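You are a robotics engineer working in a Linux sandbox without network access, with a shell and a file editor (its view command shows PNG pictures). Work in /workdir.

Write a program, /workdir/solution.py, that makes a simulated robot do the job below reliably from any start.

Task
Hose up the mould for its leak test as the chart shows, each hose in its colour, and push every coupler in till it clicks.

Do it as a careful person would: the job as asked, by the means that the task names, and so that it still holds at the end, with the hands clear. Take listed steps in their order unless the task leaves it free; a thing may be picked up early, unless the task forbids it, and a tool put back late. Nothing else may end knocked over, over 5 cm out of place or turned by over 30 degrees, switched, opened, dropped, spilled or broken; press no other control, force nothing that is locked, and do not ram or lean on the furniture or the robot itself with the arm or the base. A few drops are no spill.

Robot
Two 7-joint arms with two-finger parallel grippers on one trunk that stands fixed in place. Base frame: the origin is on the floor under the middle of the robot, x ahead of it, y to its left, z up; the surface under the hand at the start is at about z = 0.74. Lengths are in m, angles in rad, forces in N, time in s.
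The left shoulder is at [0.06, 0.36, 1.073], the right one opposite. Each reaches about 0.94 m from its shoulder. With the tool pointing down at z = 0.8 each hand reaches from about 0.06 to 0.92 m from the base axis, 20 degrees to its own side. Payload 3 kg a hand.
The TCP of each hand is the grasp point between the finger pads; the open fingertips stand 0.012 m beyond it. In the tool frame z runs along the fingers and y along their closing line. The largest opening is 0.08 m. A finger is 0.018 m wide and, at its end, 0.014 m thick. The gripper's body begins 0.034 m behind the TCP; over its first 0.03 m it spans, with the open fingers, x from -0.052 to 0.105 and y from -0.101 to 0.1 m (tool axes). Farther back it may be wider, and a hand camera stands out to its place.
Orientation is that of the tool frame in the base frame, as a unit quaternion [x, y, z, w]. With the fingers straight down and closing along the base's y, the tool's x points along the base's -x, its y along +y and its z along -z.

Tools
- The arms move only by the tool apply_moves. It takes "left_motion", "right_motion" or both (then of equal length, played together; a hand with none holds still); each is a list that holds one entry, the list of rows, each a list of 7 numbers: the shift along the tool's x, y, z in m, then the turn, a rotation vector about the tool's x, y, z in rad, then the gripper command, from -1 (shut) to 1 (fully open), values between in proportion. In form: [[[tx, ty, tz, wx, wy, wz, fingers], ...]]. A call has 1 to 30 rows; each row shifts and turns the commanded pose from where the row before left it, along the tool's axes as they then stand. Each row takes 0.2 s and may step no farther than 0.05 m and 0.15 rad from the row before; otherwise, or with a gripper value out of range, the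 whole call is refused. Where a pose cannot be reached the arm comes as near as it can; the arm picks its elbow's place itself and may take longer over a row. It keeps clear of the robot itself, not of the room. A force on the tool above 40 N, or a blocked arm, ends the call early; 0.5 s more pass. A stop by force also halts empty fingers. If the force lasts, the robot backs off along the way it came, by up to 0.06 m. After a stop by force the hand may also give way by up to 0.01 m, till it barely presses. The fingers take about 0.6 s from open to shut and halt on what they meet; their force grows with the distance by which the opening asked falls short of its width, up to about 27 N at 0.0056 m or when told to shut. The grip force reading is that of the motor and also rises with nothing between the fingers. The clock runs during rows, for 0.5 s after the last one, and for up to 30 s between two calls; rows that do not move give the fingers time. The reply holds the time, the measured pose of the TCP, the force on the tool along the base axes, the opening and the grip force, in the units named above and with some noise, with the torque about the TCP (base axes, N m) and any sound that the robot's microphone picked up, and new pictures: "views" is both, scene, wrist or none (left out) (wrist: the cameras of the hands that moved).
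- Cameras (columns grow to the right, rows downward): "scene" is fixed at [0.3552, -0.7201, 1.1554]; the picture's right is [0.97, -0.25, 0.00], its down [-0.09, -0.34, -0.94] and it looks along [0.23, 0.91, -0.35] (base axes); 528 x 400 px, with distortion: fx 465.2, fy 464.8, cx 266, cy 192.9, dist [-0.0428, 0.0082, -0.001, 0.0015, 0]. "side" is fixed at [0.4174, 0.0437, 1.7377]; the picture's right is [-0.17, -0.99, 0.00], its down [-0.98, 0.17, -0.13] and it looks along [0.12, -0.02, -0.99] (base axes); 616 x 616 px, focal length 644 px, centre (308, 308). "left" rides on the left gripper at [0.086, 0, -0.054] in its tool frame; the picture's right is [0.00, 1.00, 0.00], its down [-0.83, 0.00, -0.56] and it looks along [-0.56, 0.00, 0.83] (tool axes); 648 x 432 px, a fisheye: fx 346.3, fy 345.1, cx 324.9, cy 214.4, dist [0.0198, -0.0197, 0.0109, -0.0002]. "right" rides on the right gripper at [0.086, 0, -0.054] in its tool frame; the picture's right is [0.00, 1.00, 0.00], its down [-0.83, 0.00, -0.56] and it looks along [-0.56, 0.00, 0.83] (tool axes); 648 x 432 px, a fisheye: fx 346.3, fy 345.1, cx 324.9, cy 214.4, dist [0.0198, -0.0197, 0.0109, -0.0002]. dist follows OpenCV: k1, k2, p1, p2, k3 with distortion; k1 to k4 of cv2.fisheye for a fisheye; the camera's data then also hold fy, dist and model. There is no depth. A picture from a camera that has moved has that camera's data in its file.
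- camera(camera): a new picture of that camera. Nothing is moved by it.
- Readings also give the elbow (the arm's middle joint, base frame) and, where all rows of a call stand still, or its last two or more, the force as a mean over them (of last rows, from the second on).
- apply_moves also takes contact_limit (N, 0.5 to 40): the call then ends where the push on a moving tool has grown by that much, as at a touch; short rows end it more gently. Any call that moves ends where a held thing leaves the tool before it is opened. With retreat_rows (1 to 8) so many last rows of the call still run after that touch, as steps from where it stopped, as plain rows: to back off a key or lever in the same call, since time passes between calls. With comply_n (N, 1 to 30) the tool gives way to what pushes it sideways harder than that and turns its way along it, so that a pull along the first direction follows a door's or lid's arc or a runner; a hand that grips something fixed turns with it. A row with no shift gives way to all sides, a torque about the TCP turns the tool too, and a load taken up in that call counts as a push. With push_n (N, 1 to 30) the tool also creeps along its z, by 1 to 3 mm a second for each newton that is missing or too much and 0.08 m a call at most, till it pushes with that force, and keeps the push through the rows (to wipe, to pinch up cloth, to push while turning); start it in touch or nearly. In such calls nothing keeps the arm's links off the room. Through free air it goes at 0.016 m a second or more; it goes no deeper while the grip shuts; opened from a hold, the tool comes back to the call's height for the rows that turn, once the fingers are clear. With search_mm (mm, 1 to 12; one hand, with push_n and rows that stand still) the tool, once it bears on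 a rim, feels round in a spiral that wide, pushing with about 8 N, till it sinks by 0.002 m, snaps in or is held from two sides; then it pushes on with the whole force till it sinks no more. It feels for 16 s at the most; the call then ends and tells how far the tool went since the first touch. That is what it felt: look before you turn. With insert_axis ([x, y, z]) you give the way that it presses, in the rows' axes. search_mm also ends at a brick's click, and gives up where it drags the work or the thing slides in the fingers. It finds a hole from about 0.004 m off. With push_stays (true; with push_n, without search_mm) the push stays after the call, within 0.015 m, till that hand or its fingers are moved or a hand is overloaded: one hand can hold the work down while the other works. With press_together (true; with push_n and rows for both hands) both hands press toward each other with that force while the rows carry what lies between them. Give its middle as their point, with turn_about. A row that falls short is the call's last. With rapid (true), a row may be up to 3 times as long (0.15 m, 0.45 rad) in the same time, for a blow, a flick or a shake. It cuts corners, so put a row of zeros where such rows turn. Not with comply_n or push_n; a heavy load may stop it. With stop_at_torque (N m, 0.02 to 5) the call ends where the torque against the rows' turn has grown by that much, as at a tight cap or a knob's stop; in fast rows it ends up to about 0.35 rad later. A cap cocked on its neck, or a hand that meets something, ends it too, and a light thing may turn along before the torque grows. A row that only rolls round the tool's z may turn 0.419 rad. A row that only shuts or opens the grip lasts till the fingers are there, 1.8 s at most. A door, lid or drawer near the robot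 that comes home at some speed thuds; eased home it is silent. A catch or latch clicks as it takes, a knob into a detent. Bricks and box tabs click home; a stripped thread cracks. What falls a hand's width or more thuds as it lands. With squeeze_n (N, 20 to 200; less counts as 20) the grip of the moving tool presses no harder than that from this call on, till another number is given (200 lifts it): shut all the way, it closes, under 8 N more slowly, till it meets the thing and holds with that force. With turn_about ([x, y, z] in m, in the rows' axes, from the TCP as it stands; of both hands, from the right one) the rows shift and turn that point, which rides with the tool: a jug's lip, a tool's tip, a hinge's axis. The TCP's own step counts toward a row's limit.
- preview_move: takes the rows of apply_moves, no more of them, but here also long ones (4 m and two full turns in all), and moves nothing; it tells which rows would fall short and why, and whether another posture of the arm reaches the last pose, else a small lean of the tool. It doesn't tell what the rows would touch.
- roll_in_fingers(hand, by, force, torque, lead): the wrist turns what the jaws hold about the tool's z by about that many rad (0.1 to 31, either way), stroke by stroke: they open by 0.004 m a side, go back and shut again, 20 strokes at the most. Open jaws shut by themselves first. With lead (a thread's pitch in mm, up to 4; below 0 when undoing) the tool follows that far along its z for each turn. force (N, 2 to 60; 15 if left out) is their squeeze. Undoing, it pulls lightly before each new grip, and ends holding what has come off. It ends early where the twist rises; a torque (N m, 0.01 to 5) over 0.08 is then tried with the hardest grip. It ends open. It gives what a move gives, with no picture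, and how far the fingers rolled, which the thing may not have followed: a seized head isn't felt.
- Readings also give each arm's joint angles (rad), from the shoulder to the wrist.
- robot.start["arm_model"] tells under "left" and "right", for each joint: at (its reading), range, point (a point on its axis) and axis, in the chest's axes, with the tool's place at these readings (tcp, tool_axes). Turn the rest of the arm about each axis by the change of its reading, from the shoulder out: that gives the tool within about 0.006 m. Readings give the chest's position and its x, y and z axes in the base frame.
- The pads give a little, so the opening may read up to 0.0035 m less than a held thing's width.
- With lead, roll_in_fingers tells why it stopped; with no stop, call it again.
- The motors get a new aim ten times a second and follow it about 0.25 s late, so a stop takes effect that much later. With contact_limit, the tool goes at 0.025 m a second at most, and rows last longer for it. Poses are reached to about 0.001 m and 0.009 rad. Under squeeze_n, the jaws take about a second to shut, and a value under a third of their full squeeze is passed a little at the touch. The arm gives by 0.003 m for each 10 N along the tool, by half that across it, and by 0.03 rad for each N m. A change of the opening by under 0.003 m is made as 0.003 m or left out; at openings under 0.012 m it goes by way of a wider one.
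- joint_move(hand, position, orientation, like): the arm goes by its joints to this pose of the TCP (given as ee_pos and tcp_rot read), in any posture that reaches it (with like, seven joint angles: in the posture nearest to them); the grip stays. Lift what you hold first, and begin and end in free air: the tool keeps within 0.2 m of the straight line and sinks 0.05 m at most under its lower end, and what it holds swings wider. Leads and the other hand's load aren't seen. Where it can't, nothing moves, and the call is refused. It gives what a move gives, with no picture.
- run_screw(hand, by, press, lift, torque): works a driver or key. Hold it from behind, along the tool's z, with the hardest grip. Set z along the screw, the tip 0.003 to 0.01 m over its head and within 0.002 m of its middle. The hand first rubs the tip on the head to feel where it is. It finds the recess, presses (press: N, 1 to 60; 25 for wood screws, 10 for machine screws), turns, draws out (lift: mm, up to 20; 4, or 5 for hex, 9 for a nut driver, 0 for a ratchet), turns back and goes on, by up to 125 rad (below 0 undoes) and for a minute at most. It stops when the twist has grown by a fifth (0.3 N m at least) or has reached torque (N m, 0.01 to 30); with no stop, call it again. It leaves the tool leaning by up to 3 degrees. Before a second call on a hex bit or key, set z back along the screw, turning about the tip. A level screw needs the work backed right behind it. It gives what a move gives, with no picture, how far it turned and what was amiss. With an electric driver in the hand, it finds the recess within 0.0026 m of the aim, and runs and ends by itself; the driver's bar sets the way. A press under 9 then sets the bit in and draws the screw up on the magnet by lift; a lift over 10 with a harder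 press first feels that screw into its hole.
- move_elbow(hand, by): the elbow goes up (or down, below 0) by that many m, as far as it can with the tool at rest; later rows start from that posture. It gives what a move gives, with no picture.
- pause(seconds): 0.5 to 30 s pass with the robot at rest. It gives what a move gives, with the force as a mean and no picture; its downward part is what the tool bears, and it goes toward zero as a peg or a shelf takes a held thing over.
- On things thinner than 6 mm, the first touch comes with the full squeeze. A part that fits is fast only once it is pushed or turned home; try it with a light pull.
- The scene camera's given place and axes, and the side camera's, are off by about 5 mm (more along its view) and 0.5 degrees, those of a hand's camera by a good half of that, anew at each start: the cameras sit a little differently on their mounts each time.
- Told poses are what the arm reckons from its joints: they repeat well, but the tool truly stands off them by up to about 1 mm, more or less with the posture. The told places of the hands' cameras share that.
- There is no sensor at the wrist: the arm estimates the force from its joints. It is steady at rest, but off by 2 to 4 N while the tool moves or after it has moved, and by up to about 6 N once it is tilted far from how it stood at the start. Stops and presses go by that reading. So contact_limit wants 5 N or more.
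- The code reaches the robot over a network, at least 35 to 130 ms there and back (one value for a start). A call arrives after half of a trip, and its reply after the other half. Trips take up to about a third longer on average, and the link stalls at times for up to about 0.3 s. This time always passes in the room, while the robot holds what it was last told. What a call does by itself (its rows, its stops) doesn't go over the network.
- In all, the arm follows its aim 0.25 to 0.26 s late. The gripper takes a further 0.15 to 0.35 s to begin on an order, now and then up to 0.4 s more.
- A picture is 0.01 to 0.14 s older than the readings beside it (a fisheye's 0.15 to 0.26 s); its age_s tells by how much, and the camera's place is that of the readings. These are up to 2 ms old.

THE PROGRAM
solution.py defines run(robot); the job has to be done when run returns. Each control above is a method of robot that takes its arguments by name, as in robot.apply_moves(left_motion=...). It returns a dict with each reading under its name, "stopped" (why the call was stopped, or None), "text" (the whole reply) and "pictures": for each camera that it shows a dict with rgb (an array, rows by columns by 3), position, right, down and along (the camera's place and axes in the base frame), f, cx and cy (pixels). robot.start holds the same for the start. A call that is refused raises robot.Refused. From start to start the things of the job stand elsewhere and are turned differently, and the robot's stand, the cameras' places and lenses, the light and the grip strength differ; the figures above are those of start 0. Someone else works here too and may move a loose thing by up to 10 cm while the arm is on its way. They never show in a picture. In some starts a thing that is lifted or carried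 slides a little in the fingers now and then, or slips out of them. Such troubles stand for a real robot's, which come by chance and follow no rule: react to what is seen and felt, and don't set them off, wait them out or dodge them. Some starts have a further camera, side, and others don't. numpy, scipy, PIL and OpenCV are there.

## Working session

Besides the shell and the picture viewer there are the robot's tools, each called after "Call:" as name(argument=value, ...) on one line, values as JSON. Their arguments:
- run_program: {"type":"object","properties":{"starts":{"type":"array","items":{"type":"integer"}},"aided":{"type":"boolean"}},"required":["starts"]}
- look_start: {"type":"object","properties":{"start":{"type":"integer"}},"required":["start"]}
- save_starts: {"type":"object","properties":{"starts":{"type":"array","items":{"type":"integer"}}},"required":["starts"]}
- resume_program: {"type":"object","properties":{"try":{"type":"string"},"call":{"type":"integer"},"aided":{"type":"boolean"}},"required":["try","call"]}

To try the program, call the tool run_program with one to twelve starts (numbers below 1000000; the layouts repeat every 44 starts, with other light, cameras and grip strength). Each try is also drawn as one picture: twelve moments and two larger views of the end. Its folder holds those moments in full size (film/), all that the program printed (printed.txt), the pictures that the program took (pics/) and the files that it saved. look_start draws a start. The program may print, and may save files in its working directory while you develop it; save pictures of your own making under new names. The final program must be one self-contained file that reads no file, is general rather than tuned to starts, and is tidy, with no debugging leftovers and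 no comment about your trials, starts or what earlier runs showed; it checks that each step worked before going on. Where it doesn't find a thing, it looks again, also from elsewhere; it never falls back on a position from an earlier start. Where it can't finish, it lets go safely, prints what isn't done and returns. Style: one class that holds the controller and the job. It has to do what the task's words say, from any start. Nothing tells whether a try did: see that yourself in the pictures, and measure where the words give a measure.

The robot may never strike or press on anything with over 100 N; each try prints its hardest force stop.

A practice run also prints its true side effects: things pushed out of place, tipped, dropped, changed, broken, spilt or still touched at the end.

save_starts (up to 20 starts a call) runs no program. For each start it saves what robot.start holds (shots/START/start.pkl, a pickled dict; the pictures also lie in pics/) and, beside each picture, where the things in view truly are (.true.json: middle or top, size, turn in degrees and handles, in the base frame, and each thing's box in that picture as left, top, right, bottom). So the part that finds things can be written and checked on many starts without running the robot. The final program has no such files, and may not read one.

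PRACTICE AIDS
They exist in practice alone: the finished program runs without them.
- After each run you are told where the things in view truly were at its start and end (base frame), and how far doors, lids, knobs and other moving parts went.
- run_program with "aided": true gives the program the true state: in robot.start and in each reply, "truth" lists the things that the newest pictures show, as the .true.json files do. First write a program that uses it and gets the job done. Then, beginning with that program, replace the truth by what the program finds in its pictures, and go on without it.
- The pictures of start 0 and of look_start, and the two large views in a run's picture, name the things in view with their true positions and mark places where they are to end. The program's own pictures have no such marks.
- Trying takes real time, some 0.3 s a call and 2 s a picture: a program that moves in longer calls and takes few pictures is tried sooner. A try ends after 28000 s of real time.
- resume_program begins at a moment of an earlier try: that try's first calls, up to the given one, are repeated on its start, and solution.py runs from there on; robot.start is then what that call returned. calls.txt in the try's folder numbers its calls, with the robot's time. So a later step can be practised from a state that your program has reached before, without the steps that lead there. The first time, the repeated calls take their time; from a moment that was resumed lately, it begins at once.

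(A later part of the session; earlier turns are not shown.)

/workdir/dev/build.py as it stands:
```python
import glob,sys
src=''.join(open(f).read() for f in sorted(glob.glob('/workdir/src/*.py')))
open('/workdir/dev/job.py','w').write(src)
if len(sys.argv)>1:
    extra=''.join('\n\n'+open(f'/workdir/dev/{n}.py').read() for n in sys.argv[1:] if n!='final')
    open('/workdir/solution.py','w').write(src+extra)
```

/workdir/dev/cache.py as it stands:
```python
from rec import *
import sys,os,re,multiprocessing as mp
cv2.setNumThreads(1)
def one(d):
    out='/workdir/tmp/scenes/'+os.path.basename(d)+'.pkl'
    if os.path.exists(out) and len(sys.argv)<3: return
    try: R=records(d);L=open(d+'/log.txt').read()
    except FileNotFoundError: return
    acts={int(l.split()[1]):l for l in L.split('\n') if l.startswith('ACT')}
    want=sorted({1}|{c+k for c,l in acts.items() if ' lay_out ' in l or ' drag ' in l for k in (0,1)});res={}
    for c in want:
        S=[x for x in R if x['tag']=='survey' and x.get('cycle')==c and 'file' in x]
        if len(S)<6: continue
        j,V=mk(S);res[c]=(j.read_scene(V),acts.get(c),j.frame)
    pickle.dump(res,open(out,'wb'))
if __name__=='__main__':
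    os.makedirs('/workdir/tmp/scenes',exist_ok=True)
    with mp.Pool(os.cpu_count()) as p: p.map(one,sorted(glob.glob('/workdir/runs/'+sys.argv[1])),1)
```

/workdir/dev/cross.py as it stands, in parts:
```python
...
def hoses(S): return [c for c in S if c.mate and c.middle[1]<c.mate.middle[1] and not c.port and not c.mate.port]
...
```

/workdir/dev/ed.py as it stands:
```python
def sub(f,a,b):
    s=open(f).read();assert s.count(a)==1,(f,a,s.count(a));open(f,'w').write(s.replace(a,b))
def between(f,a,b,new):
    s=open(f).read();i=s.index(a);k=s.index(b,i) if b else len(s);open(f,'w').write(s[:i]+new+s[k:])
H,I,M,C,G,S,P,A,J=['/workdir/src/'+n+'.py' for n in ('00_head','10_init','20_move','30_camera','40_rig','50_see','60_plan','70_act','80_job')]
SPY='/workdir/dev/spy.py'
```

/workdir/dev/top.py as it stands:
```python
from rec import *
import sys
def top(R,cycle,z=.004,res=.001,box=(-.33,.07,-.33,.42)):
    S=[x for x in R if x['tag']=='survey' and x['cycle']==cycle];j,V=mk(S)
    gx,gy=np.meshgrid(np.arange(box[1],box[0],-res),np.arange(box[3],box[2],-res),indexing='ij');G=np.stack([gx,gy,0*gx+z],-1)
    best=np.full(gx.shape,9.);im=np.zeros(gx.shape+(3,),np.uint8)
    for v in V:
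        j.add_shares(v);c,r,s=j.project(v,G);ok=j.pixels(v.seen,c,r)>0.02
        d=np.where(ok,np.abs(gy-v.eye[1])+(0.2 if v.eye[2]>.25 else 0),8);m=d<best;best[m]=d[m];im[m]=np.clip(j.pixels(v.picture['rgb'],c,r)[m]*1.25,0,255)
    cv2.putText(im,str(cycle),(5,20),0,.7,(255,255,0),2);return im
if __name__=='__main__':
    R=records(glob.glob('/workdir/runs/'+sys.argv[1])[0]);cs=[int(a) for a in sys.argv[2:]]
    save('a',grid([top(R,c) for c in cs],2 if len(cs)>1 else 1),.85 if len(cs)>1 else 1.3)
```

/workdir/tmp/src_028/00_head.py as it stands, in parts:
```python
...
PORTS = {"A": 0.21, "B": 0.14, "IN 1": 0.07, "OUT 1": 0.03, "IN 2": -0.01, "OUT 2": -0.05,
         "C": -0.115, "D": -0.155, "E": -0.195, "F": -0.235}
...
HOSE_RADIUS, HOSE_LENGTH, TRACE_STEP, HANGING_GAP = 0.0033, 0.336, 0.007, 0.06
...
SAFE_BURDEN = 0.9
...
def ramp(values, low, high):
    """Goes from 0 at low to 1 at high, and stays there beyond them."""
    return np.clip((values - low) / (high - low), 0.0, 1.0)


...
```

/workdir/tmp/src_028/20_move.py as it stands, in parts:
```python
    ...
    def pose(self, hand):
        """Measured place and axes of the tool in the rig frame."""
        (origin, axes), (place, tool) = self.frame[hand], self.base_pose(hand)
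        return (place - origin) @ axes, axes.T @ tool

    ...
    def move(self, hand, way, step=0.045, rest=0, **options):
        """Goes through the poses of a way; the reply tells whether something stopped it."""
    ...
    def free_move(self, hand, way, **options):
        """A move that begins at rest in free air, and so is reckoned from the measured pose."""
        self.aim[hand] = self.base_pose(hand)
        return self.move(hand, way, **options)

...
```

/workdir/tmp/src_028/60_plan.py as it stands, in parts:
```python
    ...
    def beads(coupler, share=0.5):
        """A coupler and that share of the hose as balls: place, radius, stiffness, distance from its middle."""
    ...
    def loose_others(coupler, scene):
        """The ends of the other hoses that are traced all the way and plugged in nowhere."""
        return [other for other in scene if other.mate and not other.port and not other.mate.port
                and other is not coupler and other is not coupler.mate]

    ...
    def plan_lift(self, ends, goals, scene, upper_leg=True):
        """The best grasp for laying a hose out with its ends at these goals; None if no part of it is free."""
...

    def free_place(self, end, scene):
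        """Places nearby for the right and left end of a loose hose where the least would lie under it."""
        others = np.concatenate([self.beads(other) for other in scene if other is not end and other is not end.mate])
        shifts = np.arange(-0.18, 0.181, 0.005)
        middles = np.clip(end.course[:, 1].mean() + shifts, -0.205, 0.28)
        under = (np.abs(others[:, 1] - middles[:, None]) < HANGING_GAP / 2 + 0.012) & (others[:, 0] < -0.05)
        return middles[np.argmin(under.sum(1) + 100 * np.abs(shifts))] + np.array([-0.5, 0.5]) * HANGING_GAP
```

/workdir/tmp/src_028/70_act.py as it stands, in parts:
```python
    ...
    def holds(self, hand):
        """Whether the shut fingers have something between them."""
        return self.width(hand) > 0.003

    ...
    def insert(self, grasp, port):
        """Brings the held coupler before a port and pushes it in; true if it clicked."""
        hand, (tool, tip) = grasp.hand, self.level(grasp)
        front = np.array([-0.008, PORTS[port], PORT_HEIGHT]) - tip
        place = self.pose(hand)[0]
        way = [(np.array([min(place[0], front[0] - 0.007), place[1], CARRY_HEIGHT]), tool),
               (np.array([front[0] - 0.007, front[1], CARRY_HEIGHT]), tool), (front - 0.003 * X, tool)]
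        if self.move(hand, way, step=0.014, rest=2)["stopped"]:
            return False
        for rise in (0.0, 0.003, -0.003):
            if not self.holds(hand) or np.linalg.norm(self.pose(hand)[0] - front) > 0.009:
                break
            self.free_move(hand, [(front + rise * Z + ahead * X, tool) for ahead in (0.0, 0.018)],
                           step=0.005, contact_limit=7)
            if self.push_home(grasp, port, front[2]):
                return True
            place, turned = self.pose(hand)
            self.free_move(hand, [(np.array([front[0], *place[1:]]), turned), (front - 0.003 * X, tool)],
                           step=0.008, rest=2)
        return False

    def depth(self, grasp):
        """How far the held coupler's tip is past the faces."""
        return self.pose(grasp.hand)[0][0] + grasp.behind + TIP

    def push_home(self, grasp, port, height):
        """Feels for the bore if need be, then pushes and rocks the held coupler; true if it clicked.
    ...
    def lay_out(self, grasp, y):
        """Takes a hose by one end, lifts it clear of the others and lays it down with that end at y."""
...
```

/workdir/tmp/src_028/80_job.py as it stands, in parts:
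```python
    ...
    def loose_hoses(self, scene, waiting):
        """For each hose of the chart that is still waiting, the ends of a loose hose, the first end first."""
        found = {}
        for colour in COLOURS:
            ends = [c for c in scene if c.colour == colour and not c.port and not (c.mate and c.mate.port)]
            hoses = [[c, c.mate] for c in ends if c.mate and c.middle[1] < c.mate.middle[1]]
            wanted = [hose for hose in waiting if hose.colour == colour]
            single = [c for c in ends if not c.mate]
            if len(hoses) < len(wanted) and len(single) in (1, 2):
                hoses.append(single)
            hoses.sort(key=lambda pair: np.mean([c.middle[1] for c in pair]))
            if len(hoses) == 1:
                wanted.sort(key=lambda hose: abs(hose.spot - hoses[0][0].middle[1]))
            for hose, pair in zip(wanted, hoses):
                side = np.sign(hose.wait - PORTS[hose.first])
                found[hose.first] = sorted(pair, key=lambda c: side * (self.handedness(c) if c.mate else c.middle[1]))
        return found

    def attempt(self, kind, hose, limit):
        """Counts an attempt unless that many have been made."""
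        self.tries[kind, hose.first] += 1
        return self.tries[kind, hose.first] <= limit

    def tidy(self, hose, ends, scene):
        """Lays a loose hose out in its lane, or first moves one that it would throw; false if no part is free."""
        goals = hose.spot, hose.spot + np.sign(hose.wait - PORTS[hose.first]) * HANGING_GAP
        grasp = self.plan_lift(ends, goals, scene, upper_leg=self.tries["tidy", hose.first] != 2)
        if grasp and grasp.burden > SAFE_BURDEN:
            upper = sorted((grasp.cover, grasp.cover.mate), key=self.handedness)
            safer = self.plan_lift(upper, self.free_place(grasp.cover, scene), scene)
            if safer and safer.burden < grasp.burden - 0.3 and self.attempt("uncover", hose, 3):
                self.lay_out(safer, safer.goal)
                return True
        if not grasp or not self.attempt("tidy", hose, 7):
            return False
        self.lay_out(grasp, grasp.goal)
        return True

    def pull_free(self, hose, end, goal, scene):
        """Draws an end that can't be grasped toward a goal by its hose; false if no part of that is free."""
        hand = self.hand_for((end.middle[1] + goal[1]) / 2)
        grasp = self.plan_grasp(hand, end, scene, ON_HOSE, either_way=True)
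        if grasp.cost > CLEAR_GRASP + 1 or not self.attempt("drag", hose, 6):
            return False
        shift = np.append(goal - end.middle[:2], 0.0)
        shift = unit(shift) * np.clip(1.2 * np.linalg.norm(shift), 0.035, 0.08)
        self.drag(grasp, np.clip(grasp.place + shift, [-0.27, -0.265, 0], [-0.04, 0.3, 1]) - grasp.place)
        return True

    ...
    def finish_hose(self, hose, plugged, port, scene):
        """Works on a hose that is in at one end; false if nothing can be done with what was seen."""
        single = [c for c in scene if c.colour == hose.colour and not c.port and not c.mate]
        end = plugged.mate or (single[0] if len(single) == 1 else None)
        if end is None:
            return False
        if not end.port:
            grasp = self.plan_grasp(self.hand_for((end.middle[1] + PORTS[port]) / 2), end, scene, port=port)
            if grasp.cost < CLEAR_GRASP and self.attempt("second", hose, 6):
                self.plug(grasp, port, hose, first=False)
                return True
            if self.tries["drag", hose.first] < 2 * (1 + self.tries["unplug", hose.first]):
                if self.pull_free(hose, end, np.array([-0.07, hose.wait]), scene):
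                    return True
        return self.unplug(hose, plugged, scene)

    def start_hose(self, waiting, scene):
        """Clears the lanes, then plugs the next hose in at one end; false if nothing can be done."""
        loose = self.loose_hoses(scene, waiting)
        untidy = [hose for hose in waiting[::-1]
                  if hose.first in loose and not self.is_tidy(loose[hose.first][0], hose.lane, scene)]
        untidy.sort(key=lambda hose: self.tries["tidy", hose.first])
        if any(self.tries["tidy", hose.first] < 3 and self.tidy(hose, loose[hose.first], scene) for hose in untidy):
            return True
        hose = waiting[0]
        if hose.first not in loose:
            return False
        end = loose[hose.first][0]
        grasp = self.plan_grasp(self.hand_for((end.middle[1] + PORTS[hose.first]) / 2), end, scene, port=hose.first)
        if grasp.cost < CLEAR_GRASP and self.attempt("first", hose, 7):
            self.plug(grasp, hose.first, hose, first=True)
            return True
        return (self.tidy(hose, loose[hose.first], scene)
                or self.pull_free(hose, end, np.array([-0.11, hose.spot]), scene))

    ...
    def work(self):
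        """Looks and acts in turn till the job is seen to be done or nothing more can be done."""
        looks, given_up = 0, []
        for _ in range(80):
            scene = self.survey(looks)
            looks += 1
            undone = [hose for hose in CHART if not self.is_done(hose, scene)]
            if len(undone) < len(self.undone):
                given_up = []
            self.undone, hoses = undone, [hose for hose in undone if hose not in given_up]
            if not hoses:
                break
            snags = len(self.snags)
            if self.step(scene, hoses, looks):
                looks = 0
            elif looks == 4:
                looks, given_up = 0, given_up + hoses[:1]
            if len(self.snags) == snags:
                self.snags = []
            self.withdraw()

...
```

```bash
cd /workdir/dev && python3 top.py '030_start2242' 4 5 6 7
```

```text
(no output)
```

View /workdir/tmp/a.png

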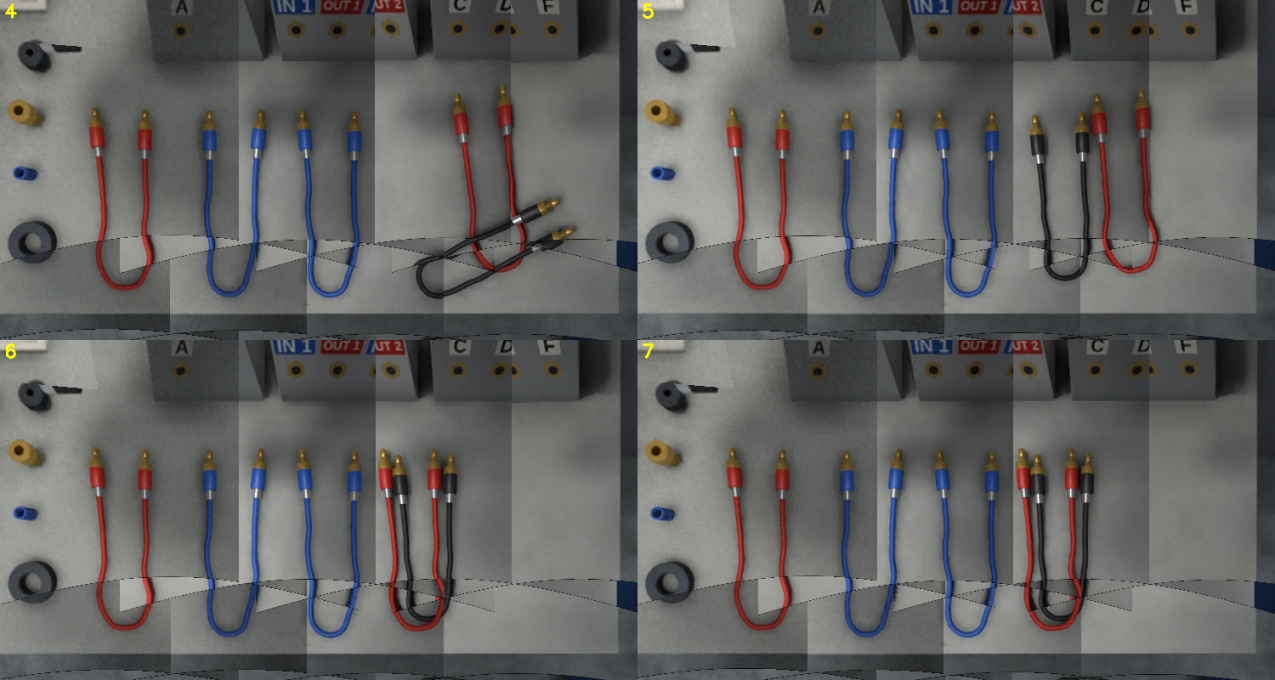

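```bash
cd /workdir && grep -h '^END' runs/02[89]*/log.txt runs/030*/log.txt | grep ' u' | cut -c1-90; f(){ awk "/^ACT $2 /,/FAILED push_home/" runs/$1/log.txt | cut -c1-110 | sed 's/t=[0-9]* //' | awk 'NR==1||NR==3||NR>4' | head -$3; }; f 030_start2233 9 14; f 030_start2233 11 14; f 030_start2241 15 12
```

```text
END t=774 cycles 15 [] tOUT 1:1 uC:1 tC:1 tF:1
END t=1011 cycles 19 [] uOUT 1:3 tOUT 1:2 tA:1 tC:1 tF:1
END t=771 cycles 15 [] tOUT 1:1 uC:1 tC:1 tF:1
END t=1081 cycles 19 [] tOUT 1:1 tC:1 tF:3 uD:1 tD:1 fF:2
END t=866 cycles 16 [] tOUT 1:1 tC:1 tF:1 uD:1 tD:1
END t=832 cycles 16 [] tOUT 1:1 tC:2 uF:1 tF:1
END t=1085 cycles 20 [] tOUT 1:1 tA:2 uC:1 tC:2 tF:2 fF:2
END t=1775 cycles 51 ['D', 'F', 'OUT 1'] tOUT 1:1 tA:1 tC:1 uF:1 tF:1 dD:14 tD:1
ACT 9 plug cost 0.65 r blu(-91,35,8 y12 p0 s0.86) b12 at[-103.1   32.4   16.5] yaw12 tilt20 open21 slant0 C
  there True [ 1.8  0.2 -0. ] 0.54
    199 take r [-103.5   32.9   16.7] F [0.  1.4 2.1] w14.4   
    200 swing r [-78.4 -29.5  74.9] F [-0.4 -0.2  1.4] w14.4   
    201 insert r [ -51.2 -114.2   50.9] F [ 0.7 -0.2  0.9] w14.4   
    202 insert r [ -41.1 -114.8   49.5] F [0.6 0.1 0.6] w14.4 TOUCH  
    203 push_home r [ -39.9 -118.6   51.9] F [-6.4 -0.3  3.5] w14.4   
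  FAILED push_home
ACT 11 plug cost 0.00 r blu(-85,7,8 y-5 p0 s0.82) b9 at[-94.    7.3  16.5] yaw-5 tilt20 open30 slant0 C
  there True [ 1.2  0.4 -0. ] 0.54
    260 take r [-94.1   7.4  17.2] F [1.7 0.7 2.4] w14.4   
    261 swing r [-75.1 -30.   75.9] F [0.  0.1 0.4] w14.4   
    262 insert r [ -47.6 -114.8   51.5] F [ 1.6 -1.5 -0.1] w14.4   
    263 insert r [ -36.8 -114.2   51.3] F [0.6 1.1 1.3] w14.4 TOUCH  
    264 push_home r [ -35.  -108.7   47.7] F [-6.2 -2.1 -2. ] w14.4   
  FAILED push_home
ACT 15 plug cost 0.04 l red(-67,152,10 y36 p-10 s0.84) b12 at[-76.1 145.3  18.8] yaw36 tilt14 open30 slant0 B
  there True [1. 0. 0.] 0.51
    324 take l [-75.7 145.6  18.8] F [1.2 0.6 0.1] w14.7   
    325 plug l [-87.3 137.7  72.1] F [ 0.7 -0.6 -0.6] w14.3   
    326 insert l [-52.1 140.6  48.3] F [-0.4 -0.8  0.1] w14.3   
    327 insert l [-40.6 140.1  48.7] F [-0.7 -1.6  1. ] w14.3 TOUCH  
    328 push_home l [-37.8 146.2  48.1] F [-8.5 -1.2 -2.9] w14.3   
    329 push_home l [-37.9 146.3  49.5] F [-6.   0.2 -1.5] w14.3   
  FAILED push_home
```

```bash
cd /workdir/dev && python3 sum.py '0[123]*' 2>/dev/null | tr -d "'j" | grep -o ' [A-Z0-9]*!p[^ ]*' | sed 's/ [A-Z0-9]*//' | sort | uniq -c; cat > e10.py <<'EOF'
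from ed import *
between(P,'    def free_place(',None,'''    def in_the_way(self, grasp, goals, scene):
        """An end of a loose hose that a lift by this grasp would throw, or that lies at its goals; else None."""
        if grasp.burden > SAFE_BURDEN:
            return grasp.cover
        for other in self.loose_others(grasp.coupler, scene):
            across = np.r_[self.beads(other), self.beads(other.mate)][:, 1]
            if np.mean(np.abs(across - np.mean(goals)) < HANGING_GAP / 2 + 0.022) > 0.75:
                return other
        return None

    def free_place(self, end, taken, scene):
        """Goals nearby for a hose's right and left end, with the least under them and clear of those taken."""
        others = np.concatenate([self.beads(other) for other in scene if other is not end and other is not end.mate])
        shifts = np.arange(-0.2, 0.201, 0.005)
        middles = np.clip(end.course[:, 1].mean() + shifts, -0.22, 0.28)
        under = (np.abs(others[:, 1] - middles[:, None]) < HANGING_GAP / 2 + 0.012) & (others[:, 0] < -0.05)
        costs = under.sum(1) + 100 * np.abs(shifts) + 200 * ramp(np.abs(middles - np.mean(taken)), 0.075, 0.035)
        return middles[costs.argmin()] + np.array([-0.5, 0.5]) * HANGING_GAP

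''')
between(J,'    def tidy(','    def pull_free','''    def tidy(self, hose, ends, scene):
        """Lays a loose hose out in its lane, or first moves one that is in the way; false if no part is free."""
        goals = hose.spot, hose.spot + np.sign(hose.wait - PORTS[hose.first]) * HANGING_GAP
        grasp = self.plan_lift(ends, goals, scene, upper_leg=self.tries["tidy", hose.first] != 2)
        other = grasp and self.in_the_way(grasp, goals, scene)
        if other:
            clearing = self.plan_lift(sorted((other, other.mate), key=self.handedness),
                                      self.free_place(other, goals, scene), scene)
            if clearing and clearing.burden < max(SAFE_BURDEN, grasp.burden - 0.3) and self.attempt("clear", hose, 3):
                self.lay_out(clearing, clearing.goal)
                return True
        if not grasp or not self.attempt("tidy", hose, 7):
            return False
        self.lay_out(grasp, grasp.goal)
        return True

''')
sub(J,'''                wanted.sort(key=lambda hose: abs(hose.spot - hoses[0][0].middle[1]))
''','''                wanted.sort(key=lambda hose: abs(hose.spot - hoses[0][0].middle[1]))
            elif len(wanted) == 1:
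                hoses.sort(key=lambda pair: abs(wanted[0].spot - pair[0].middle[1]))
''')
sub(J,'self.attempt("second", hose, 6)','self.attempt("second", hose, 10)')
sub(J,'self.attempt("first", hose, 7)','self.attempt("first", hose, 10)')
sub(J,'range(80)','range(100)')
between(A,'''        if self.move(hand, way, step=0.014, rest=2)["stopped"]:''','    def depth(','''        if self.move(hand, way, step=0.014, rest=2)["stopped"] or not self.holds(hand):
            return False
        self.free_move(hand, [(front, tool), (front + 0.018 * X, tool)], step=0.005, contact_limit=7)
        if self.push_home(grasp, port, front[2]):
            return True
        place, turned = self.pose(hand)
        self.free_move(hand, [(np.array([front[0], *place[1:]]), turned), (front - 0.003 * X, tool)], step=0.008)
        return False

''')
EOF
python3 e10.py && python3 build.py spy; export OMP_NUM_THREADS=1 OPENBLAS_NUM_THREADS=1; timeout 500 python3 cache.py '030_*'; ls ../tmp/scenes | wc -l
```

```text
     25 !p!i
      2 !p!i*thud*
      1 !p!i*thud*.
      1 !p!i.
      1 !p!p
     18 !p!p!p!i
58
```

```bash
cd /workdir; ls; wc -l src/*.py; cat dev/t2.py; cat dev/build.py
```

```text
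dev
pics
runs
shots
solution.py
src
start0
tmp
  117 src/00_head.py
   13 src/10_init.py
   92 src/20_move.py
   56 src/30_camera.py
  126 src/40_rig.py
  192 src/50_see.py
  137 src/60_plan.py
  191 src/70_act.py
  189 src/80_job.py
 1113 total
from cross import *
class T(HoseJob):
    def lay_out(self,g,y): self.out='%s(%.0f,%.0f) b%.0f burden %.2f -> %.0f'%(g.coupler.colour[:3],*(g.coupler.middle[:2]*1e3),g.behind*1e3,g.burden,y*1e3)
    def plug(self,*a,**k): self.out='plug'
    def drag(self,*a,**k): self.out='drag'
import rec
for f in sorted(glob.glob('/workdir/tmp/scenes/*.pkl')):
    D=pickle.load(open(f,'rb'))
    for cyc,(S,act,fr) in D.items():
        H=hoses(S)
        if not act or any(c.port for c in S) or not any(crossings(a,b) for i,a in enumerate(H) for b in H[i+1:]): continue
        j=T(rec._R);j.frame=fr;j.out=None;j.start_hose(list(CHART),S)
        old=re.search(r' [lr] (\w+\(-?\d+,-?\d+).*?( b\d+)',act).expand(r'\1)\2')
        if j.out and 'burden 0.00' in j.out: continue
        print(f[20:-4],cyc,'old',old,'| new',j.out,'UNCOVER' if any(k[0]=='uncover' for k in j.tries) else '')
import glob,sys
src=''.join(open(f).read() for f in sorted(glob.glob('/workdir/src/*.py')))
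open('/workdir/dev/job.py','w').write(src)
if len(sys.argv)>1:
    extra=''.join('\n\n'+open(f'/workdir/dev/{n}.py').read() for n in sys.argv[1:] if n!='final')
    open('/workdir/solution.py','w').write(src+extra)
```

```bash
cd /workdir; cat src/80_job.py
```

```text
    # ------------------------------------------------------------------ the job

    @staticmethod
    def handedness(coupler):
        """1 for the left end of a hose's bend, -1 for the right end."""
        steps = np.diff(coupler.course[::2, :2], axis=0)
        ways = np.unwrap(np.arctan2(steps[:, 1], steps[:, 0]))
        return 1.0 if ways[-1] > ways[0] else -1.0

    def is_tidy(self, coupler, lane, scene):
        """Whether a loose hose lies in its lane, untwisted, across no other and pointing at the faces."""
        if coupler.mate is None:
            return False
        own = cKDTree(np.r_[self.beads(coupler), self.beads(coupler.mate)][:, :2])
        if any(own.query(self.beads(other)[:, :2])[0].min() < 0.003 for other in self.loose_others(coupler, scene)):
            return False
        across = np.r_[coupler.course[:, 1], coupler.middle[1], coupler.mate.middle[1]]
        gap = self.handedness(coupler) * (coupler.middle - coupler.mate.middle) @ heading(coupler.yaw + np.pi / 2)
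        return (lane[0] < across.min() and across.max() < lane[1] and gap > 0.02
                and max(abs(coupler.yaw), abs(coupler.mate.yaw)) < 0.8)

    def loose_hoses(self, scene, waiting):
        """For each hose of the chart that is still waiting, the ends of a loose hose, the first end first."""
        found = {}
        for colour in COLOURS:
            ends = [c for c in scene if c.colour == colour and not c.port and not (c.mate and c.mate.port)]
            hoses = [[c, c.mate] for c in ends if c.mate and c.middle[1] < c.mate.middle[1]]
            wanted = [hose for hose in waiting if hose.colour == colour]
            single = [c for c in ends if not c.mate]
            if len(hoses) < len(wanted) and len(single) in (1, 2):
                hoses.append(single)
            hoses.sort(key=lambda pair: np.mean([c.middle[1] for c in pair]))
            if len(hoses) == 1:
                wanted.sort(key=lambda hose: abs(hose.spot - hoses[0][0].middle[1]))
            elif len(wanted) == 1:
                hoses.sort(key=lambda pair: abs(wanted[0].spot - pair[0].middle[1]))
            for hose, pair in zip(wanted, hoses):
                side = np.sign(hose.wait - PORTS[hose.first])
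                found[hose.first] = sorted(pair, key=lambda c: side * (self.handedness(c) if c.mate else c.middle[1]))
        return found

    def attempt(self, kind, hose, limit):
        """Counts an attempt unless that many have been made."""
        self.tries[kind, hose.first] += 1
        return self.tries[kind, hose.first] <= limit

    def tidy(self, hose, ends, scene):
        """Lays a loose hose out in its lane, or first moves one that is in the way; false if no part is free."""
        goals = hose.spot, hose.spot + np.sign(hose.wait - PORTS[hose.first]) * HANGING_GAP
        grasp = self.plan_lift(ends, goals, scene, upper_leg=self.tries["tidy", hose.first] != 2)
        other = grasp and self.in_the_way(grasp, goals, scene)
        if other:
            clearing = self.plan_lift(sorted((other, other.mate), key=self.handedness),
                                      self.free_place(other, goals, scene), scene)
            if clearing and clearing.burden < max(SAFE_BURDEN, grasp.burden - 0.3) and self.attempt("clear", hose, 3):
                self.lay_out(clearing, clearing.goal)
                return True
        if not grasp or not self.attempt("tidy", hose, 7):
            return False
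        self.lay_out(grasp, grasp.goal)
        return True

    def pull_free(self, hose, end, goal, scene):
        """Draws an end that can't be grasped toward a goal by its hose; false if no part of that is free."""
        hand = self.hand_for((end.middle[1] + goal[1]) / 2)
        grasp = self.plan_grasp(hand, end, scene, ON_HOSE, either_way=True)
        if grasp.cost > CLEAR_GRASP + 1 or not self.attempt("drag", hose, 6):
            return False
        shift = np.append(goal - end.middle[:2], 0.0)
        shift = unit(shift) * np.clip(1.2 * np.linalg.norm(shift), 0.035, 0.08)
        self.drag(grasp, np.clip(grasp.place + shift, [-0.27, -0.265, 0], [-0.04, 0.3, 1]) - grasp.place)
        return True

    def unplug(self, hose, plugged, scene):
        """Pulls a coupler out of its port and lays its hose out again; false if it can't be grasped."""
        grasp = self.plan_grasp(self.hand_for((plugged.middle[1] + hose.spot) / 2), plugged, scene)
        if grasp.cost == np.inf or not self.attempt("unplug", hose, 2):
            return False
        side = np.sign(hose.wait - PORTS[hose.first])
        self.lay_out(grasp, hose.spot + (plugged.port == hose.second) * side * HANGING_GAP)
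        return True

    def finish_hose(self, hose, plugged, port, scene):
        """Works on a hose that is in at one end; false if nothing can be done with what was seen."""
        single = [c for c in scene if c.colour == hose.colour and not c.port and not c.mate]
        end = plugged.mate or (single[0] if len(single) == 1 else None)
        if end is None:
            return False
        if not end.port:
            grasp = self.plan_grasp(self.hand_for((end.middle[1] + PORTS[port]) / 2), end, scene, port=port)
            if grasp.cost < CLEAR_GRASP and self.attempt("second", hose, 10):
                self.plug(grasp, port, hose, first=False)
                return True
            if self.tries["drag", hose.first] < 2 * (1 + self.tries["unplug", hose.first]):
                if self.pull_free(hose, end, np.array([-0.07, hose.wait]), scene):
                    return True
        return self.unplug(hose, plugged, scene)

    def start_hose(self, waiting, scene):
        """Clears the lanes, then plugs the next hose in at one end; false if nothing can be done."""
        loose = self.loose_hoses(scene, waiting)
        untidy = [hose for hose in waiting[::-1]
                  if hose.first in loose and not self.is_tidy(loose[hose.first][0], hose.lane, scene)]
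        untidy.sort(key=lambda hose: self.tries["tidy", hose.first])
        if any(self.tries["tidy", hose.first] < 3 and self.tidy(hose, loose[hose.first], scene) for hose in untidy):
            return True
        hose = waiting[0]
        if hose.first not in loose:
            return False
        end = loose[hose.first][0]
        grasp = self.plan_grasp(self.hand_for((end.middle[1] + PORTS[hose.first]) / 2), end, scene, port=hose.first)
        if grasp.cost < CLEAR_GRASP and self.attempt("first", hose, 10):
            self.plug(grasp, hose.first, hose, first=True)
            return True
        return (self.tidy(hose, loose[hose.first], scene)
                or self.pull_free(hose, end, np.array([-0.11, hose.spot]), scene))

    def is_home(self, coupler):
        """Whether a coupler in a port was heard to click and is seen to sit all the way in."""
        return coupler.port in self.clicked and coupler.middle[0] > SEATED - 0.003

    @staticmethod
    def in_ports(hose, scene):
        """The couplers in the ports of a hose of the chart, the one in its first port first."""
        return [coupler for name in (hose.first, hose.second) for coupler in scene if coupler.port == name]

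    def is_done(self, hose, scene):
        """Whether both ports of a hose hold a coupler of its colour, home, and no trace leads elsewhere."""
        ends = self.in_ports(hose, scene)
        return len(ends) == 2 and all(
            end.colour == hose.colour and self.is_home(end) and (end.mate is None or end.mate is other)
            for end, other in zip(ends, ends[::-1]))

    def step(self, scene, hoses, looks):
        """Does the next thing for these unfinished hoses, after that many looks; false if nothing can be done."""
        waiting = []
        for hose in hoses:
            ends = self.in_ports(hose, scene)
            for end in ends:
                if not self.is_home(end):
                    grasp = self.plan_grasp(self.hand_for(end.middle[1]), end, scene)
                    if grasp.cost < np.inf and self.attempt("press", hose, 4):
                        self.press(grasp)
                        return True
            if len(ends) == 2:
                return looks > 2 and self.unplug(hose, ends[1], scene)
            if len(ends) == 1:
                return self.finish_hose(hose, ends[0], hose.second if ends[0].port == hose.first else hose.first, scene)
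            waiting.append(hose)
        return self.start_hose(waiting, scene)

    def work(self):
        """Looks and acts in turn till the job is seen to be done or nothing more can be done."""
        looks, given_up = 0, []
        for _ in range(100):
            scene = self.survey(looks)
            looks += 1
            undone = [hose for hose in CHART if not self.is_done(hose, scene)]
            if len(undone) < len(self.undone):
                given_up = []
            self.undone, hoses = undone, [hose for hose in undone if hose not in given_up]
            if not hoses:
                break
            snags = len(self.snags)
            if self.step(scene, hoses, looks):
                looks = 0
            elif looks == 4:
                looks, given_up = 0, given_up + hoses[:1]
            if len(self.snags) == snags:
                self.snags = []
            self.withdraw()

    def run(self):
        """Does the job and prints what is left undone."""
        try:
            if self.find_rig():
                self.work()
            else:
                print("The mould's ports were not found.")
        except self.robot.Refused as refusal:
            print(f"The robot refused a move: {refusal}")
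        self.withdraw()
        for hose in self.undone:
            print(f"Not done: the {hose.colour} hose from {hose.first} to {hose.second}.")


def run(robot):
    """Hoses up the mould."""
    HoseJob(robot).run()
```

```bash
cd /workdir; cat src/00_head.py src/10_init.py src/60_plan.py
```

```text
"""Hose up the mould for its leak test.

All planning is done in the rig frame: its origin lies on the table in the plane of the port faces,
x points into the blocks, y to the left and z up. Lengths are in m, angles in rad, forces in N.
"""
from collections import Counter
from itertools import product
from types import SimpleNamespace

import cv2
import numpy as np
from scipy.optimize import least_squares
from scipy.spatial import cKDTree
from scipy.spatial.transform import Rotation

# The chart's hoses in the order of work, from right to left. Each is plugged into its first port, and
# its loose end is laid down at `wait`, clear of the hoses before it, to be taken to the second port.
# Till its turn comes a hose belongs in its `lane`, with its first end at `spot`, where no plugged
# hose will cover it. `lift` is the height at which its first end is carried.
CHART = tuple(SimpleNamespace(colour=colour, first=first, second=second, wait=wait, lane=lane, spot=spot, lift=lift)
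              for colour, first, second, wait, lane, spot, lift in (
                  ("black", "D", "E", -0.225, (-0.31, -0.105), -0.165, 0.15),
                  ("red", "F", "OUT 2", -0.08, (-0.122, 0.01), -0.095, 0.15),
                  ("blue", "C", "IN 2", 0.03, (-0.022, 0.115), 0.005, 0.15),
                  ("blue", "A", "IN 1", 0.11, (0.04, 0.235), 0.175, 0.15),
                  ("red", "OUT 1", "B", 0.14, (0.222, 0.36), 0.25, 0.33)))

# The rig: place of each port along the faces, and the blocks as (right end, left end, height).
PORTS = {"A": 0.21, "B": 0.14, "IN 1": 0.07, "OUT 1": 0.03, "IN 2": -0.01, "OUT 2": -0.05,
         "C": -0.115, "D": -0.155, "E": -0.195, "F": -0.235}
PORT_HEIGHT = 0.042
LABEL_HEIGHT = 0.068
BLOCKS = ((0.11, 0.24, 0.09), (-0.07, 0.09, 0.076), (-0.26, -0.09, 0.09))
TABLE_LEVEL = 0.74

# A coupler, along its axis from its middle toward its tip, and the place of that middle once it is home.
REAR, SLEEVE_REAR, COLLAR_FRONT, TIP = -0.028, -0.018, 0.012, 0.028
SLEEVE_RADIUS, FERRULE_RADIUS, NIPPLE_RADIUS = 0.008, 0.005, 0.004
SEATED = -0.013

# A hose, the step by which it is traced, and how far apart its ends come to lie when it is laid down.
COLOURS = ("red", "blue", "black")
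HOSE_RADIUS, HOSE_LENGTH, TRACE_STEP, HANGING_GAP = 0.0033, 0.336, 0.007, 0.06

# Distances behind a coupler's middle at which it is taken, the best first, and the most a grasp may cost.
ON_SLEEVE, ON_LEG, ON_HOSE = (0.009, 0.012, 0.006), np.arange(0.032, 0.15, 0.009), np.arange(0.032, 0.24, 0.009)
CLEAR_GRASP = 2.2

# The most burden from a hose that lies on top with which the one beneath is lifted first.
SAFE_BURDEN = 0.9

# Spots on and around a coupler: place along it, distance from its axis (both in mm), angle from the
# side that faces the camera, and how much the hose's colour and brass there speak for a coupler.
COUPLER_SPOTS = np.array(
    [(s, r, a, w, 0) for s in (-15, -9, -3, 1) for a in (-90, 90) for r, w in ((6.3, 1), (9.7, -0.7))]
    + [(s, 7.8, a, w, -w) for s, w in ((2.3, 0.7), (5.8, -0.7)) for a in (-50, 0, 50)]
    + [(-16, 8, -50, 1, 0), (-16, 8, 50, 1, 0), (-22, 5, 0, -1, 0), (-25, 5, 0, -1, 0), (-32, 0, 0, 1, 0)]
    + [(s, r, a, 0, w) for s in (7, 10) for a in (-90, 90) for r, w in ((5.5, 1), (9, -0.7))]
    + [(s, r, a, 0, w) for s in (19, 23) for a in (-90, 90) for r, w in ((2.3, 1), (5.8, -0.7))]
    + [(16, 0, 0, 0, 1), (25.5, 0, 0, 0, 1), (30.5, 0, 0, 0, -1)]) * [0.001, 0.001, np.pi / 180, 1, 1]

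# The robot: each hand's side, its camera, the left shoulder, a good posture and the tool's working heights.
HANDS = {"left": 1.0, "right": -1.0}
CAMERA_IN_TOOL = np.array([0.086, 0.0, -0.054])
CAMERA_DIP = 0.974
SHOULDER = np.array([0.06, 0.36, 1.073])
ELBOW_UP = [0.0, 0.2, 0.0, 2.0, 0.0, 1.0, 0.0]
GRASP_HEIGHT, CARRY_HEIGHT, HANGING_HEIGHT = 0.0165, 0.075, 0.33

# Pitches and yaws, in turn, by which a coupler that binds in its bore is rocked under the push.
ROCKING = np.radians([(0, 0), (2, 0), (-2, 0), (0, 2), (0, -2), (4, 0), (2, 2), (2, -2), (-2, -2), (-2, 2), (-4, 0)])

# Points on the outline of a hand and its camera, in tool axes.
HAND_OUTLINE = np.array(
    [(x, y, z) for x, z in ((0.021, -0.037), (0.026, -0.055), (0.029, -0.07), (0.032, -0.085))
     for x in (-x, x) for y in np.linspace(-0.107, 0.107, 15)]
    + [(x, y, z) for x, z in ((-0.0525, -0.0455), (-0.04, -0.0455), (-0.0525, -0.06), (0.04, -0.045),
                              (0.055, -0.047), (0.07, -0.05), (0.088, -0.049), (0.099, -0.056), (0.109, -0.064))
       for y in (-0.016, 0.0, 0.016)])
X, Y, Z = np.eye(3)


def turn(vector):
    """The matrix of a rotation vector."""
    return Rotation.from_rotvec(vector).as_matrix()


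def unit(vectors):
    """The vectors scaled to length 1."""
    return vectors / (np.linalg.norm(vectors, axis=-1, keepdims=True) + 1e-12)


def ramp(values, low, high):
    """Goes from 0 at low to 1 at high, and stays there beyond them."""
    return np.clip((values - low) / (high - low), 0.0, 1.0)


def heading(yaw, pitch=0.0):
    """Unit vectors with that yaw that rise by that pitch."""
    yaw, pitch = np.broadcast_arrays(yaw, pitch)
    return np.stack([np.cos(yaw) * np.cos(pitch), np.sin(yaw) * np.cos(pitch), np.sin(pitch)], -1)


def within_blocks(points, margin=0.0):
    """Whether points lie in, or within a margin of, the row of blocks."""
    return ((points[..., 0] > -margin) & (points[..., 1] > BLOCKS[-1][0] - margin)
            & (points[..., 1] < BLOCKS[0][1] + margin))


def tool_axes(yaw=0.0, tilt=0.0, roll=0.0):
    """Axes of a tool that points down, its camera behind it and its fingertips tilted forward."""
    return turn(yaw * Z) @ turn(roll * X) @ turn(-tilt * Y) @ np.diag([-1.0, 1.0, -1.0])


class HoseJob:
    """Controls both arms and does the job."""

    def __init__(self, robot):
        self.robot = robot
        self.reading = dict(robot.start)
        self.opening = {hand: 0.08 for hand in HANDS}
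        self.frame = {hand: (TABLE_LEVEL * Z, np.eye(3)) for hand in HANDS}
        self.mount = {hand: np.zeros(6) for hand in HANDS}
        self.heard = ""
        self.clicked = set()
        self.tries = Counter()
        self.snags = []
        self.undone = list(CHART)
        self.aim = {hand: self.base_pose(hand) for hand in HANDS}

    # ------------------------------------------------------------------ choosing a grasp

    @staticmethod
    def beads(coupler, share=0.5):
        """A coupler and that share of the hose as balls: place, radius, stiffness, distance from its middle."""
        along = np.arange(TIP - 0.002, REAR, -0.004)
        radii = np.select([along > COLLAR_FRONT, along > SLEEVE_REAR], [NIPPLE_RADIUS, SLEEVE_RADIUS], FERRULE_RADIUS)
        course = coupler.course[:int(share * len(coupler.course)) + 1] if coupler.mate else coupler.course
        steps = np.arange(0, len(course) - 0.9, 0.5)
        hose = np.array([np.interp(steps, np.arange(len(course)), values) for values in course.T]).T
        places = np.r_[coupler.middle + along[:, None] * coupler.axis, hose]
        behind = np.r_[-along, -REAR + TRACE_STEP * steps]
        stiffness = 150 * (0.059 / np.maximum(behind + REAR, 0.018)) ** 3 if coupler.port else 0 * behind
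        return np.c_[places, np.r_[radii, HOSE_RADIUS + 0 * steps], np.maximum(stiffness, 60), behind]

    def strain(self, hand, place, tool):
        """Grows from 0 to 1 as a pose of the tool nears the end of the arm's reach."""
        origin, axes = self.frame[hand]
        flange = origin + axes @ (place - 0.207 * tool[:, 2])
        return ramp(np.linalg.norm(flange - SHOULDER * [1, HANDS[hand], 1]), 0.775, 0.805)

    def plan_grasp(self, hand, coupler, scene, behind=ON_SLEEVE, port=None, either_way=False):
        """The grasp at one of these distances behind a coupler's middle that has the least in its way."""
        own = self.beads(coupler, 0.75)
        others = [self.beads(other, 0.25 if other is coupler.mate else 0.5) for other in scene if other is not coupler]
        balls = np.concatenate([own] + others + self.snags)
        best = SimpleNamespace(cost=np.inf)
        for rank, distance in enumerate(behind):
            if distance > own[-3, 5]:
                break
            front, point, rear = (np.array([np.interp(distance + shift, own[:, 5], values) for values in own[:, :3].T])
                                  for shift in (-0.006, 0.0, 0.006))
            yaw = np.arctan2(*(front - rear)[1::-1])
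            if either_way:
                yaw = (yaw + np.pi / 2) % np.pi - np.pi / 2
            held = (np.arange(len(balls)) < len(own)) & (np.abs(balls[:, 5] - distance) < 0.03)
            near = np.linalg.norm(balls[:, :3] - point, axis=1) < 0.14
            for skew, tilt in product((0, -0.14, 0.14, -0.28, 0.28, -0.42, 0.42), (0.35, 0.24, 0.44)):
                tool = tool_axes(yaw + skew, tilt + np.clip(coupler.pose[4], -0.1, 0.1) * (distance < 0.02))
                place = point + 0.007 * Z
                place[2] = max(place[2], GRASP_HEIGHT - 0.001 * (distance > -REAR))
                cost = 0.9 * abs(skew) + abs(tilt - 0.35) + 0.04 * rank + 4 * self.strain(hand, place, tool)
                cost += 4 * ramp(abs(yaw + skew), 1.7, 2.0)
                if port:
                    cost += 4 * self.strain(hand, np.array([-0.023, PORTS[port], 0.05]), tool_axes(0.0, tilt))
                if cost < best.cost:
                    grasp = self.fit_fingers(place, tool, balls[near], held[near])
                    if cost + grasp.cost < best.cost:
                        best = grasp
                        best.cost += cost
                        best.hand, best.coupler, best.behind = hand, coupler, distance
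        return best

    @staticmethod
    def fit_fingers(place, tool, balls, held):
        """The best opening, sideways offset and slant of the way in for a tool that grasps at a place."""
        outline = place + HAND_OUTLINE @ tool.T
        for right, left, height in BLOCKS:
            if np.any((outline[:, 0] > -0.002) & (outline[:, 2] < height + 0.002)
                      & (outline[:, 1] > right - 0.012) & (outline[:, 1] < left + 0.012)):
                return SimpleNamespace(cost=np.inf)
        gaps = cKDTree(outline).query(balls[:, :3])[0] - balls[:, 3]
        brushing = 100 * np.maximum(0.004 - gaps, 0).max()
        local = (balls[:, :3] - place) @ tool
        close = (np.abs(local[:, 0]) < 0.014 + balls[:, 3]) & (local[:, 2] < 0.012 + balls[:, 3])
        (x, y, z), radii, stiffness, held = local[close].T, balls[close, 3], balls[close, 4], held[close]
        options = np.array(list(product((0.03, 0.025, 0.021, 0.038), (0, -0.003, 0.003, -0.006, 0.006),
                                        (0, -0.012, 0.012))))
        opening, offset, slant = options.T[..., None]
        beside = np.abs(x) - 0.009
        passing = np.abs(y - offset - slant * ramp(0.012 - z, 0.014, 0.028))
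        across = np.abs(passing - opening / 2 - 0.007) - 0.007
        gaps = (np.hypot(np.maximum(across, 0), np.maximum(beside, 0)) + np.minimum(np.maximum(across, beside), 0)
                - radii)
        landing = 400 * np.maximum(np.where(held, 0.004, 0.003) - gaps, 0) * np.where(held, 0.6, 1)
        level = ramp(beside - radii, 0.002, -0.001) * ~held
        pinching = 4.0 * level * (passing < opening / 2 + 0.007)
        outer = opening / 2 + 0.014 + 0.012 * ramp(z, 0.003, -0.035)
        pushing = level * stiffness * np.maximum(outer + radii - np.abs(y - offset), 0) / 7
        costs = (np.maximum(landing, pinching).max(1, initial=0) + pushing.max(1, initial=0)
                 + np.abs(options - [0.03, 0, 0]) @ [8, 40, 20])
        opening, offset, slant = options[costs.argmin()]
        return SimpleNamespace(cost=costs.min() + brushing, place=place + offset * tool[:, 1], tool=tool,
                               opening=opening, slant=slant * tool[:, 1])

    @staticmethod
    def loose_others(coupler, scene):
        """The ends of the other hoses that are traced all the way and plugged in nowhere."""
        return [other for other in scene if other.mate and not other.port and not other.mate.port
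                and other is not coupler and other is not coupler.mate]

    def burden(self, grasp, scene):
        """How badly a lift by this grasp would throw a hose that lies on top, and an end of that hose.

        The more hose has to pass under a crossing, the higher the other rises; by its couplers it tips over.
        """
        own, burdens = self.beads(grasp.coupler, 1.0), [(0.0, None)]
        passing = np.where(own[:, 5] > grasp.behind, own[-1, 5] - own[:, 5], own[:, 5]) / HOSE_LENGTH
        for other in self.loose_others(grasp.coupler, scene):
            cover = self.beads(other)
            gaps, nearest = cKDTree(cover[:, :2]).query(own[:, :2])
            covered = (gaps < 0.003) & (cover[nearest, 2] > own[:, 2] + 0.002)
            burdens.append((np.max(covered * passing * (1 + ramp(cover[nearest, 5], 0.13, 0.06))), other))
        return max(burdens, key=lambda burden: burden[0])

    def plan_lift(self, ends, goals, scene, upper_leg=True):
        """The best grasp for laying a hose out with its ends at these goals; None if no part of it is free."""
        heights, grasps = [end.course[:16, 2].mean() for end in ends], []
        for index, (end, goal) in enumerate(zip(ends, goals)):
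            beneath = upper_leg and heights[index] < max(heights) - 0.003
            for extra, behind in ((0.0, ON_SLEEVE), (0.8, ON_LEG)):
                grasp = self.plan_grasp(self.hand_for((end.middle[1] + goal) / 2), end, scene, behind)
                if grasp.cost < CLEAR_GRASP:
                    grasp.goal, (grasp.burden, grasp.cover) = goal, self.burden(grasp, scene)
                    grasp.cost += extra + 0.4 * index + 3.0 * beneath + 2.0 * grasp.burden
                    grasps.append(grasp)
        return min(grasps, key=lambda grasp: grasp.cost, default=None)

    def in_the_way(self, grasp, goals, scene):
        """An end of a loose hose that a lift by this grasp would throw, or that lies at its goals; else None."""
        if grasp.burden > SAFE_BURDEN:
            return grasp.cover
        for other in self.loose_others(grasp.coupler, scene):
            across = np.r_[self.beads(other), self.beads(other.mate)][:, 1]
            if np.mean(np.abs(across - np.mean(goals)) < HANGING_GAP / 2 + 0.022) > 0.75:
                return other
        return None

    def free_place(self, end, taken, scene):
        """Goals nearby for a hose's right and left end, with the least under them and clear of those taken."""
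        others = np.concatenate([self.beads(other) for other in scene if other is not end and other is not end.mate])
        shifts = np.arange(-0.2, 0.201, 0.005)
        middles = np.clip(end.course[:, 1].mean() + shifts, -0.22, 0.28)
        under = (np.abs(others[:, 1] - middles[:, None]) < HANGING_GAP / 2 + 0.012) & (others[:, 0] < -0.05)
        costs = under.sum(1) + 100 * np.abs(shifts) + 200 * ramp(np.abs(middles - np.mean(taken)), 0.075, 0.035)
        return middles[costs.argmin()] + np.array([-0.5, 0.5]) * HANGING_GAP
```

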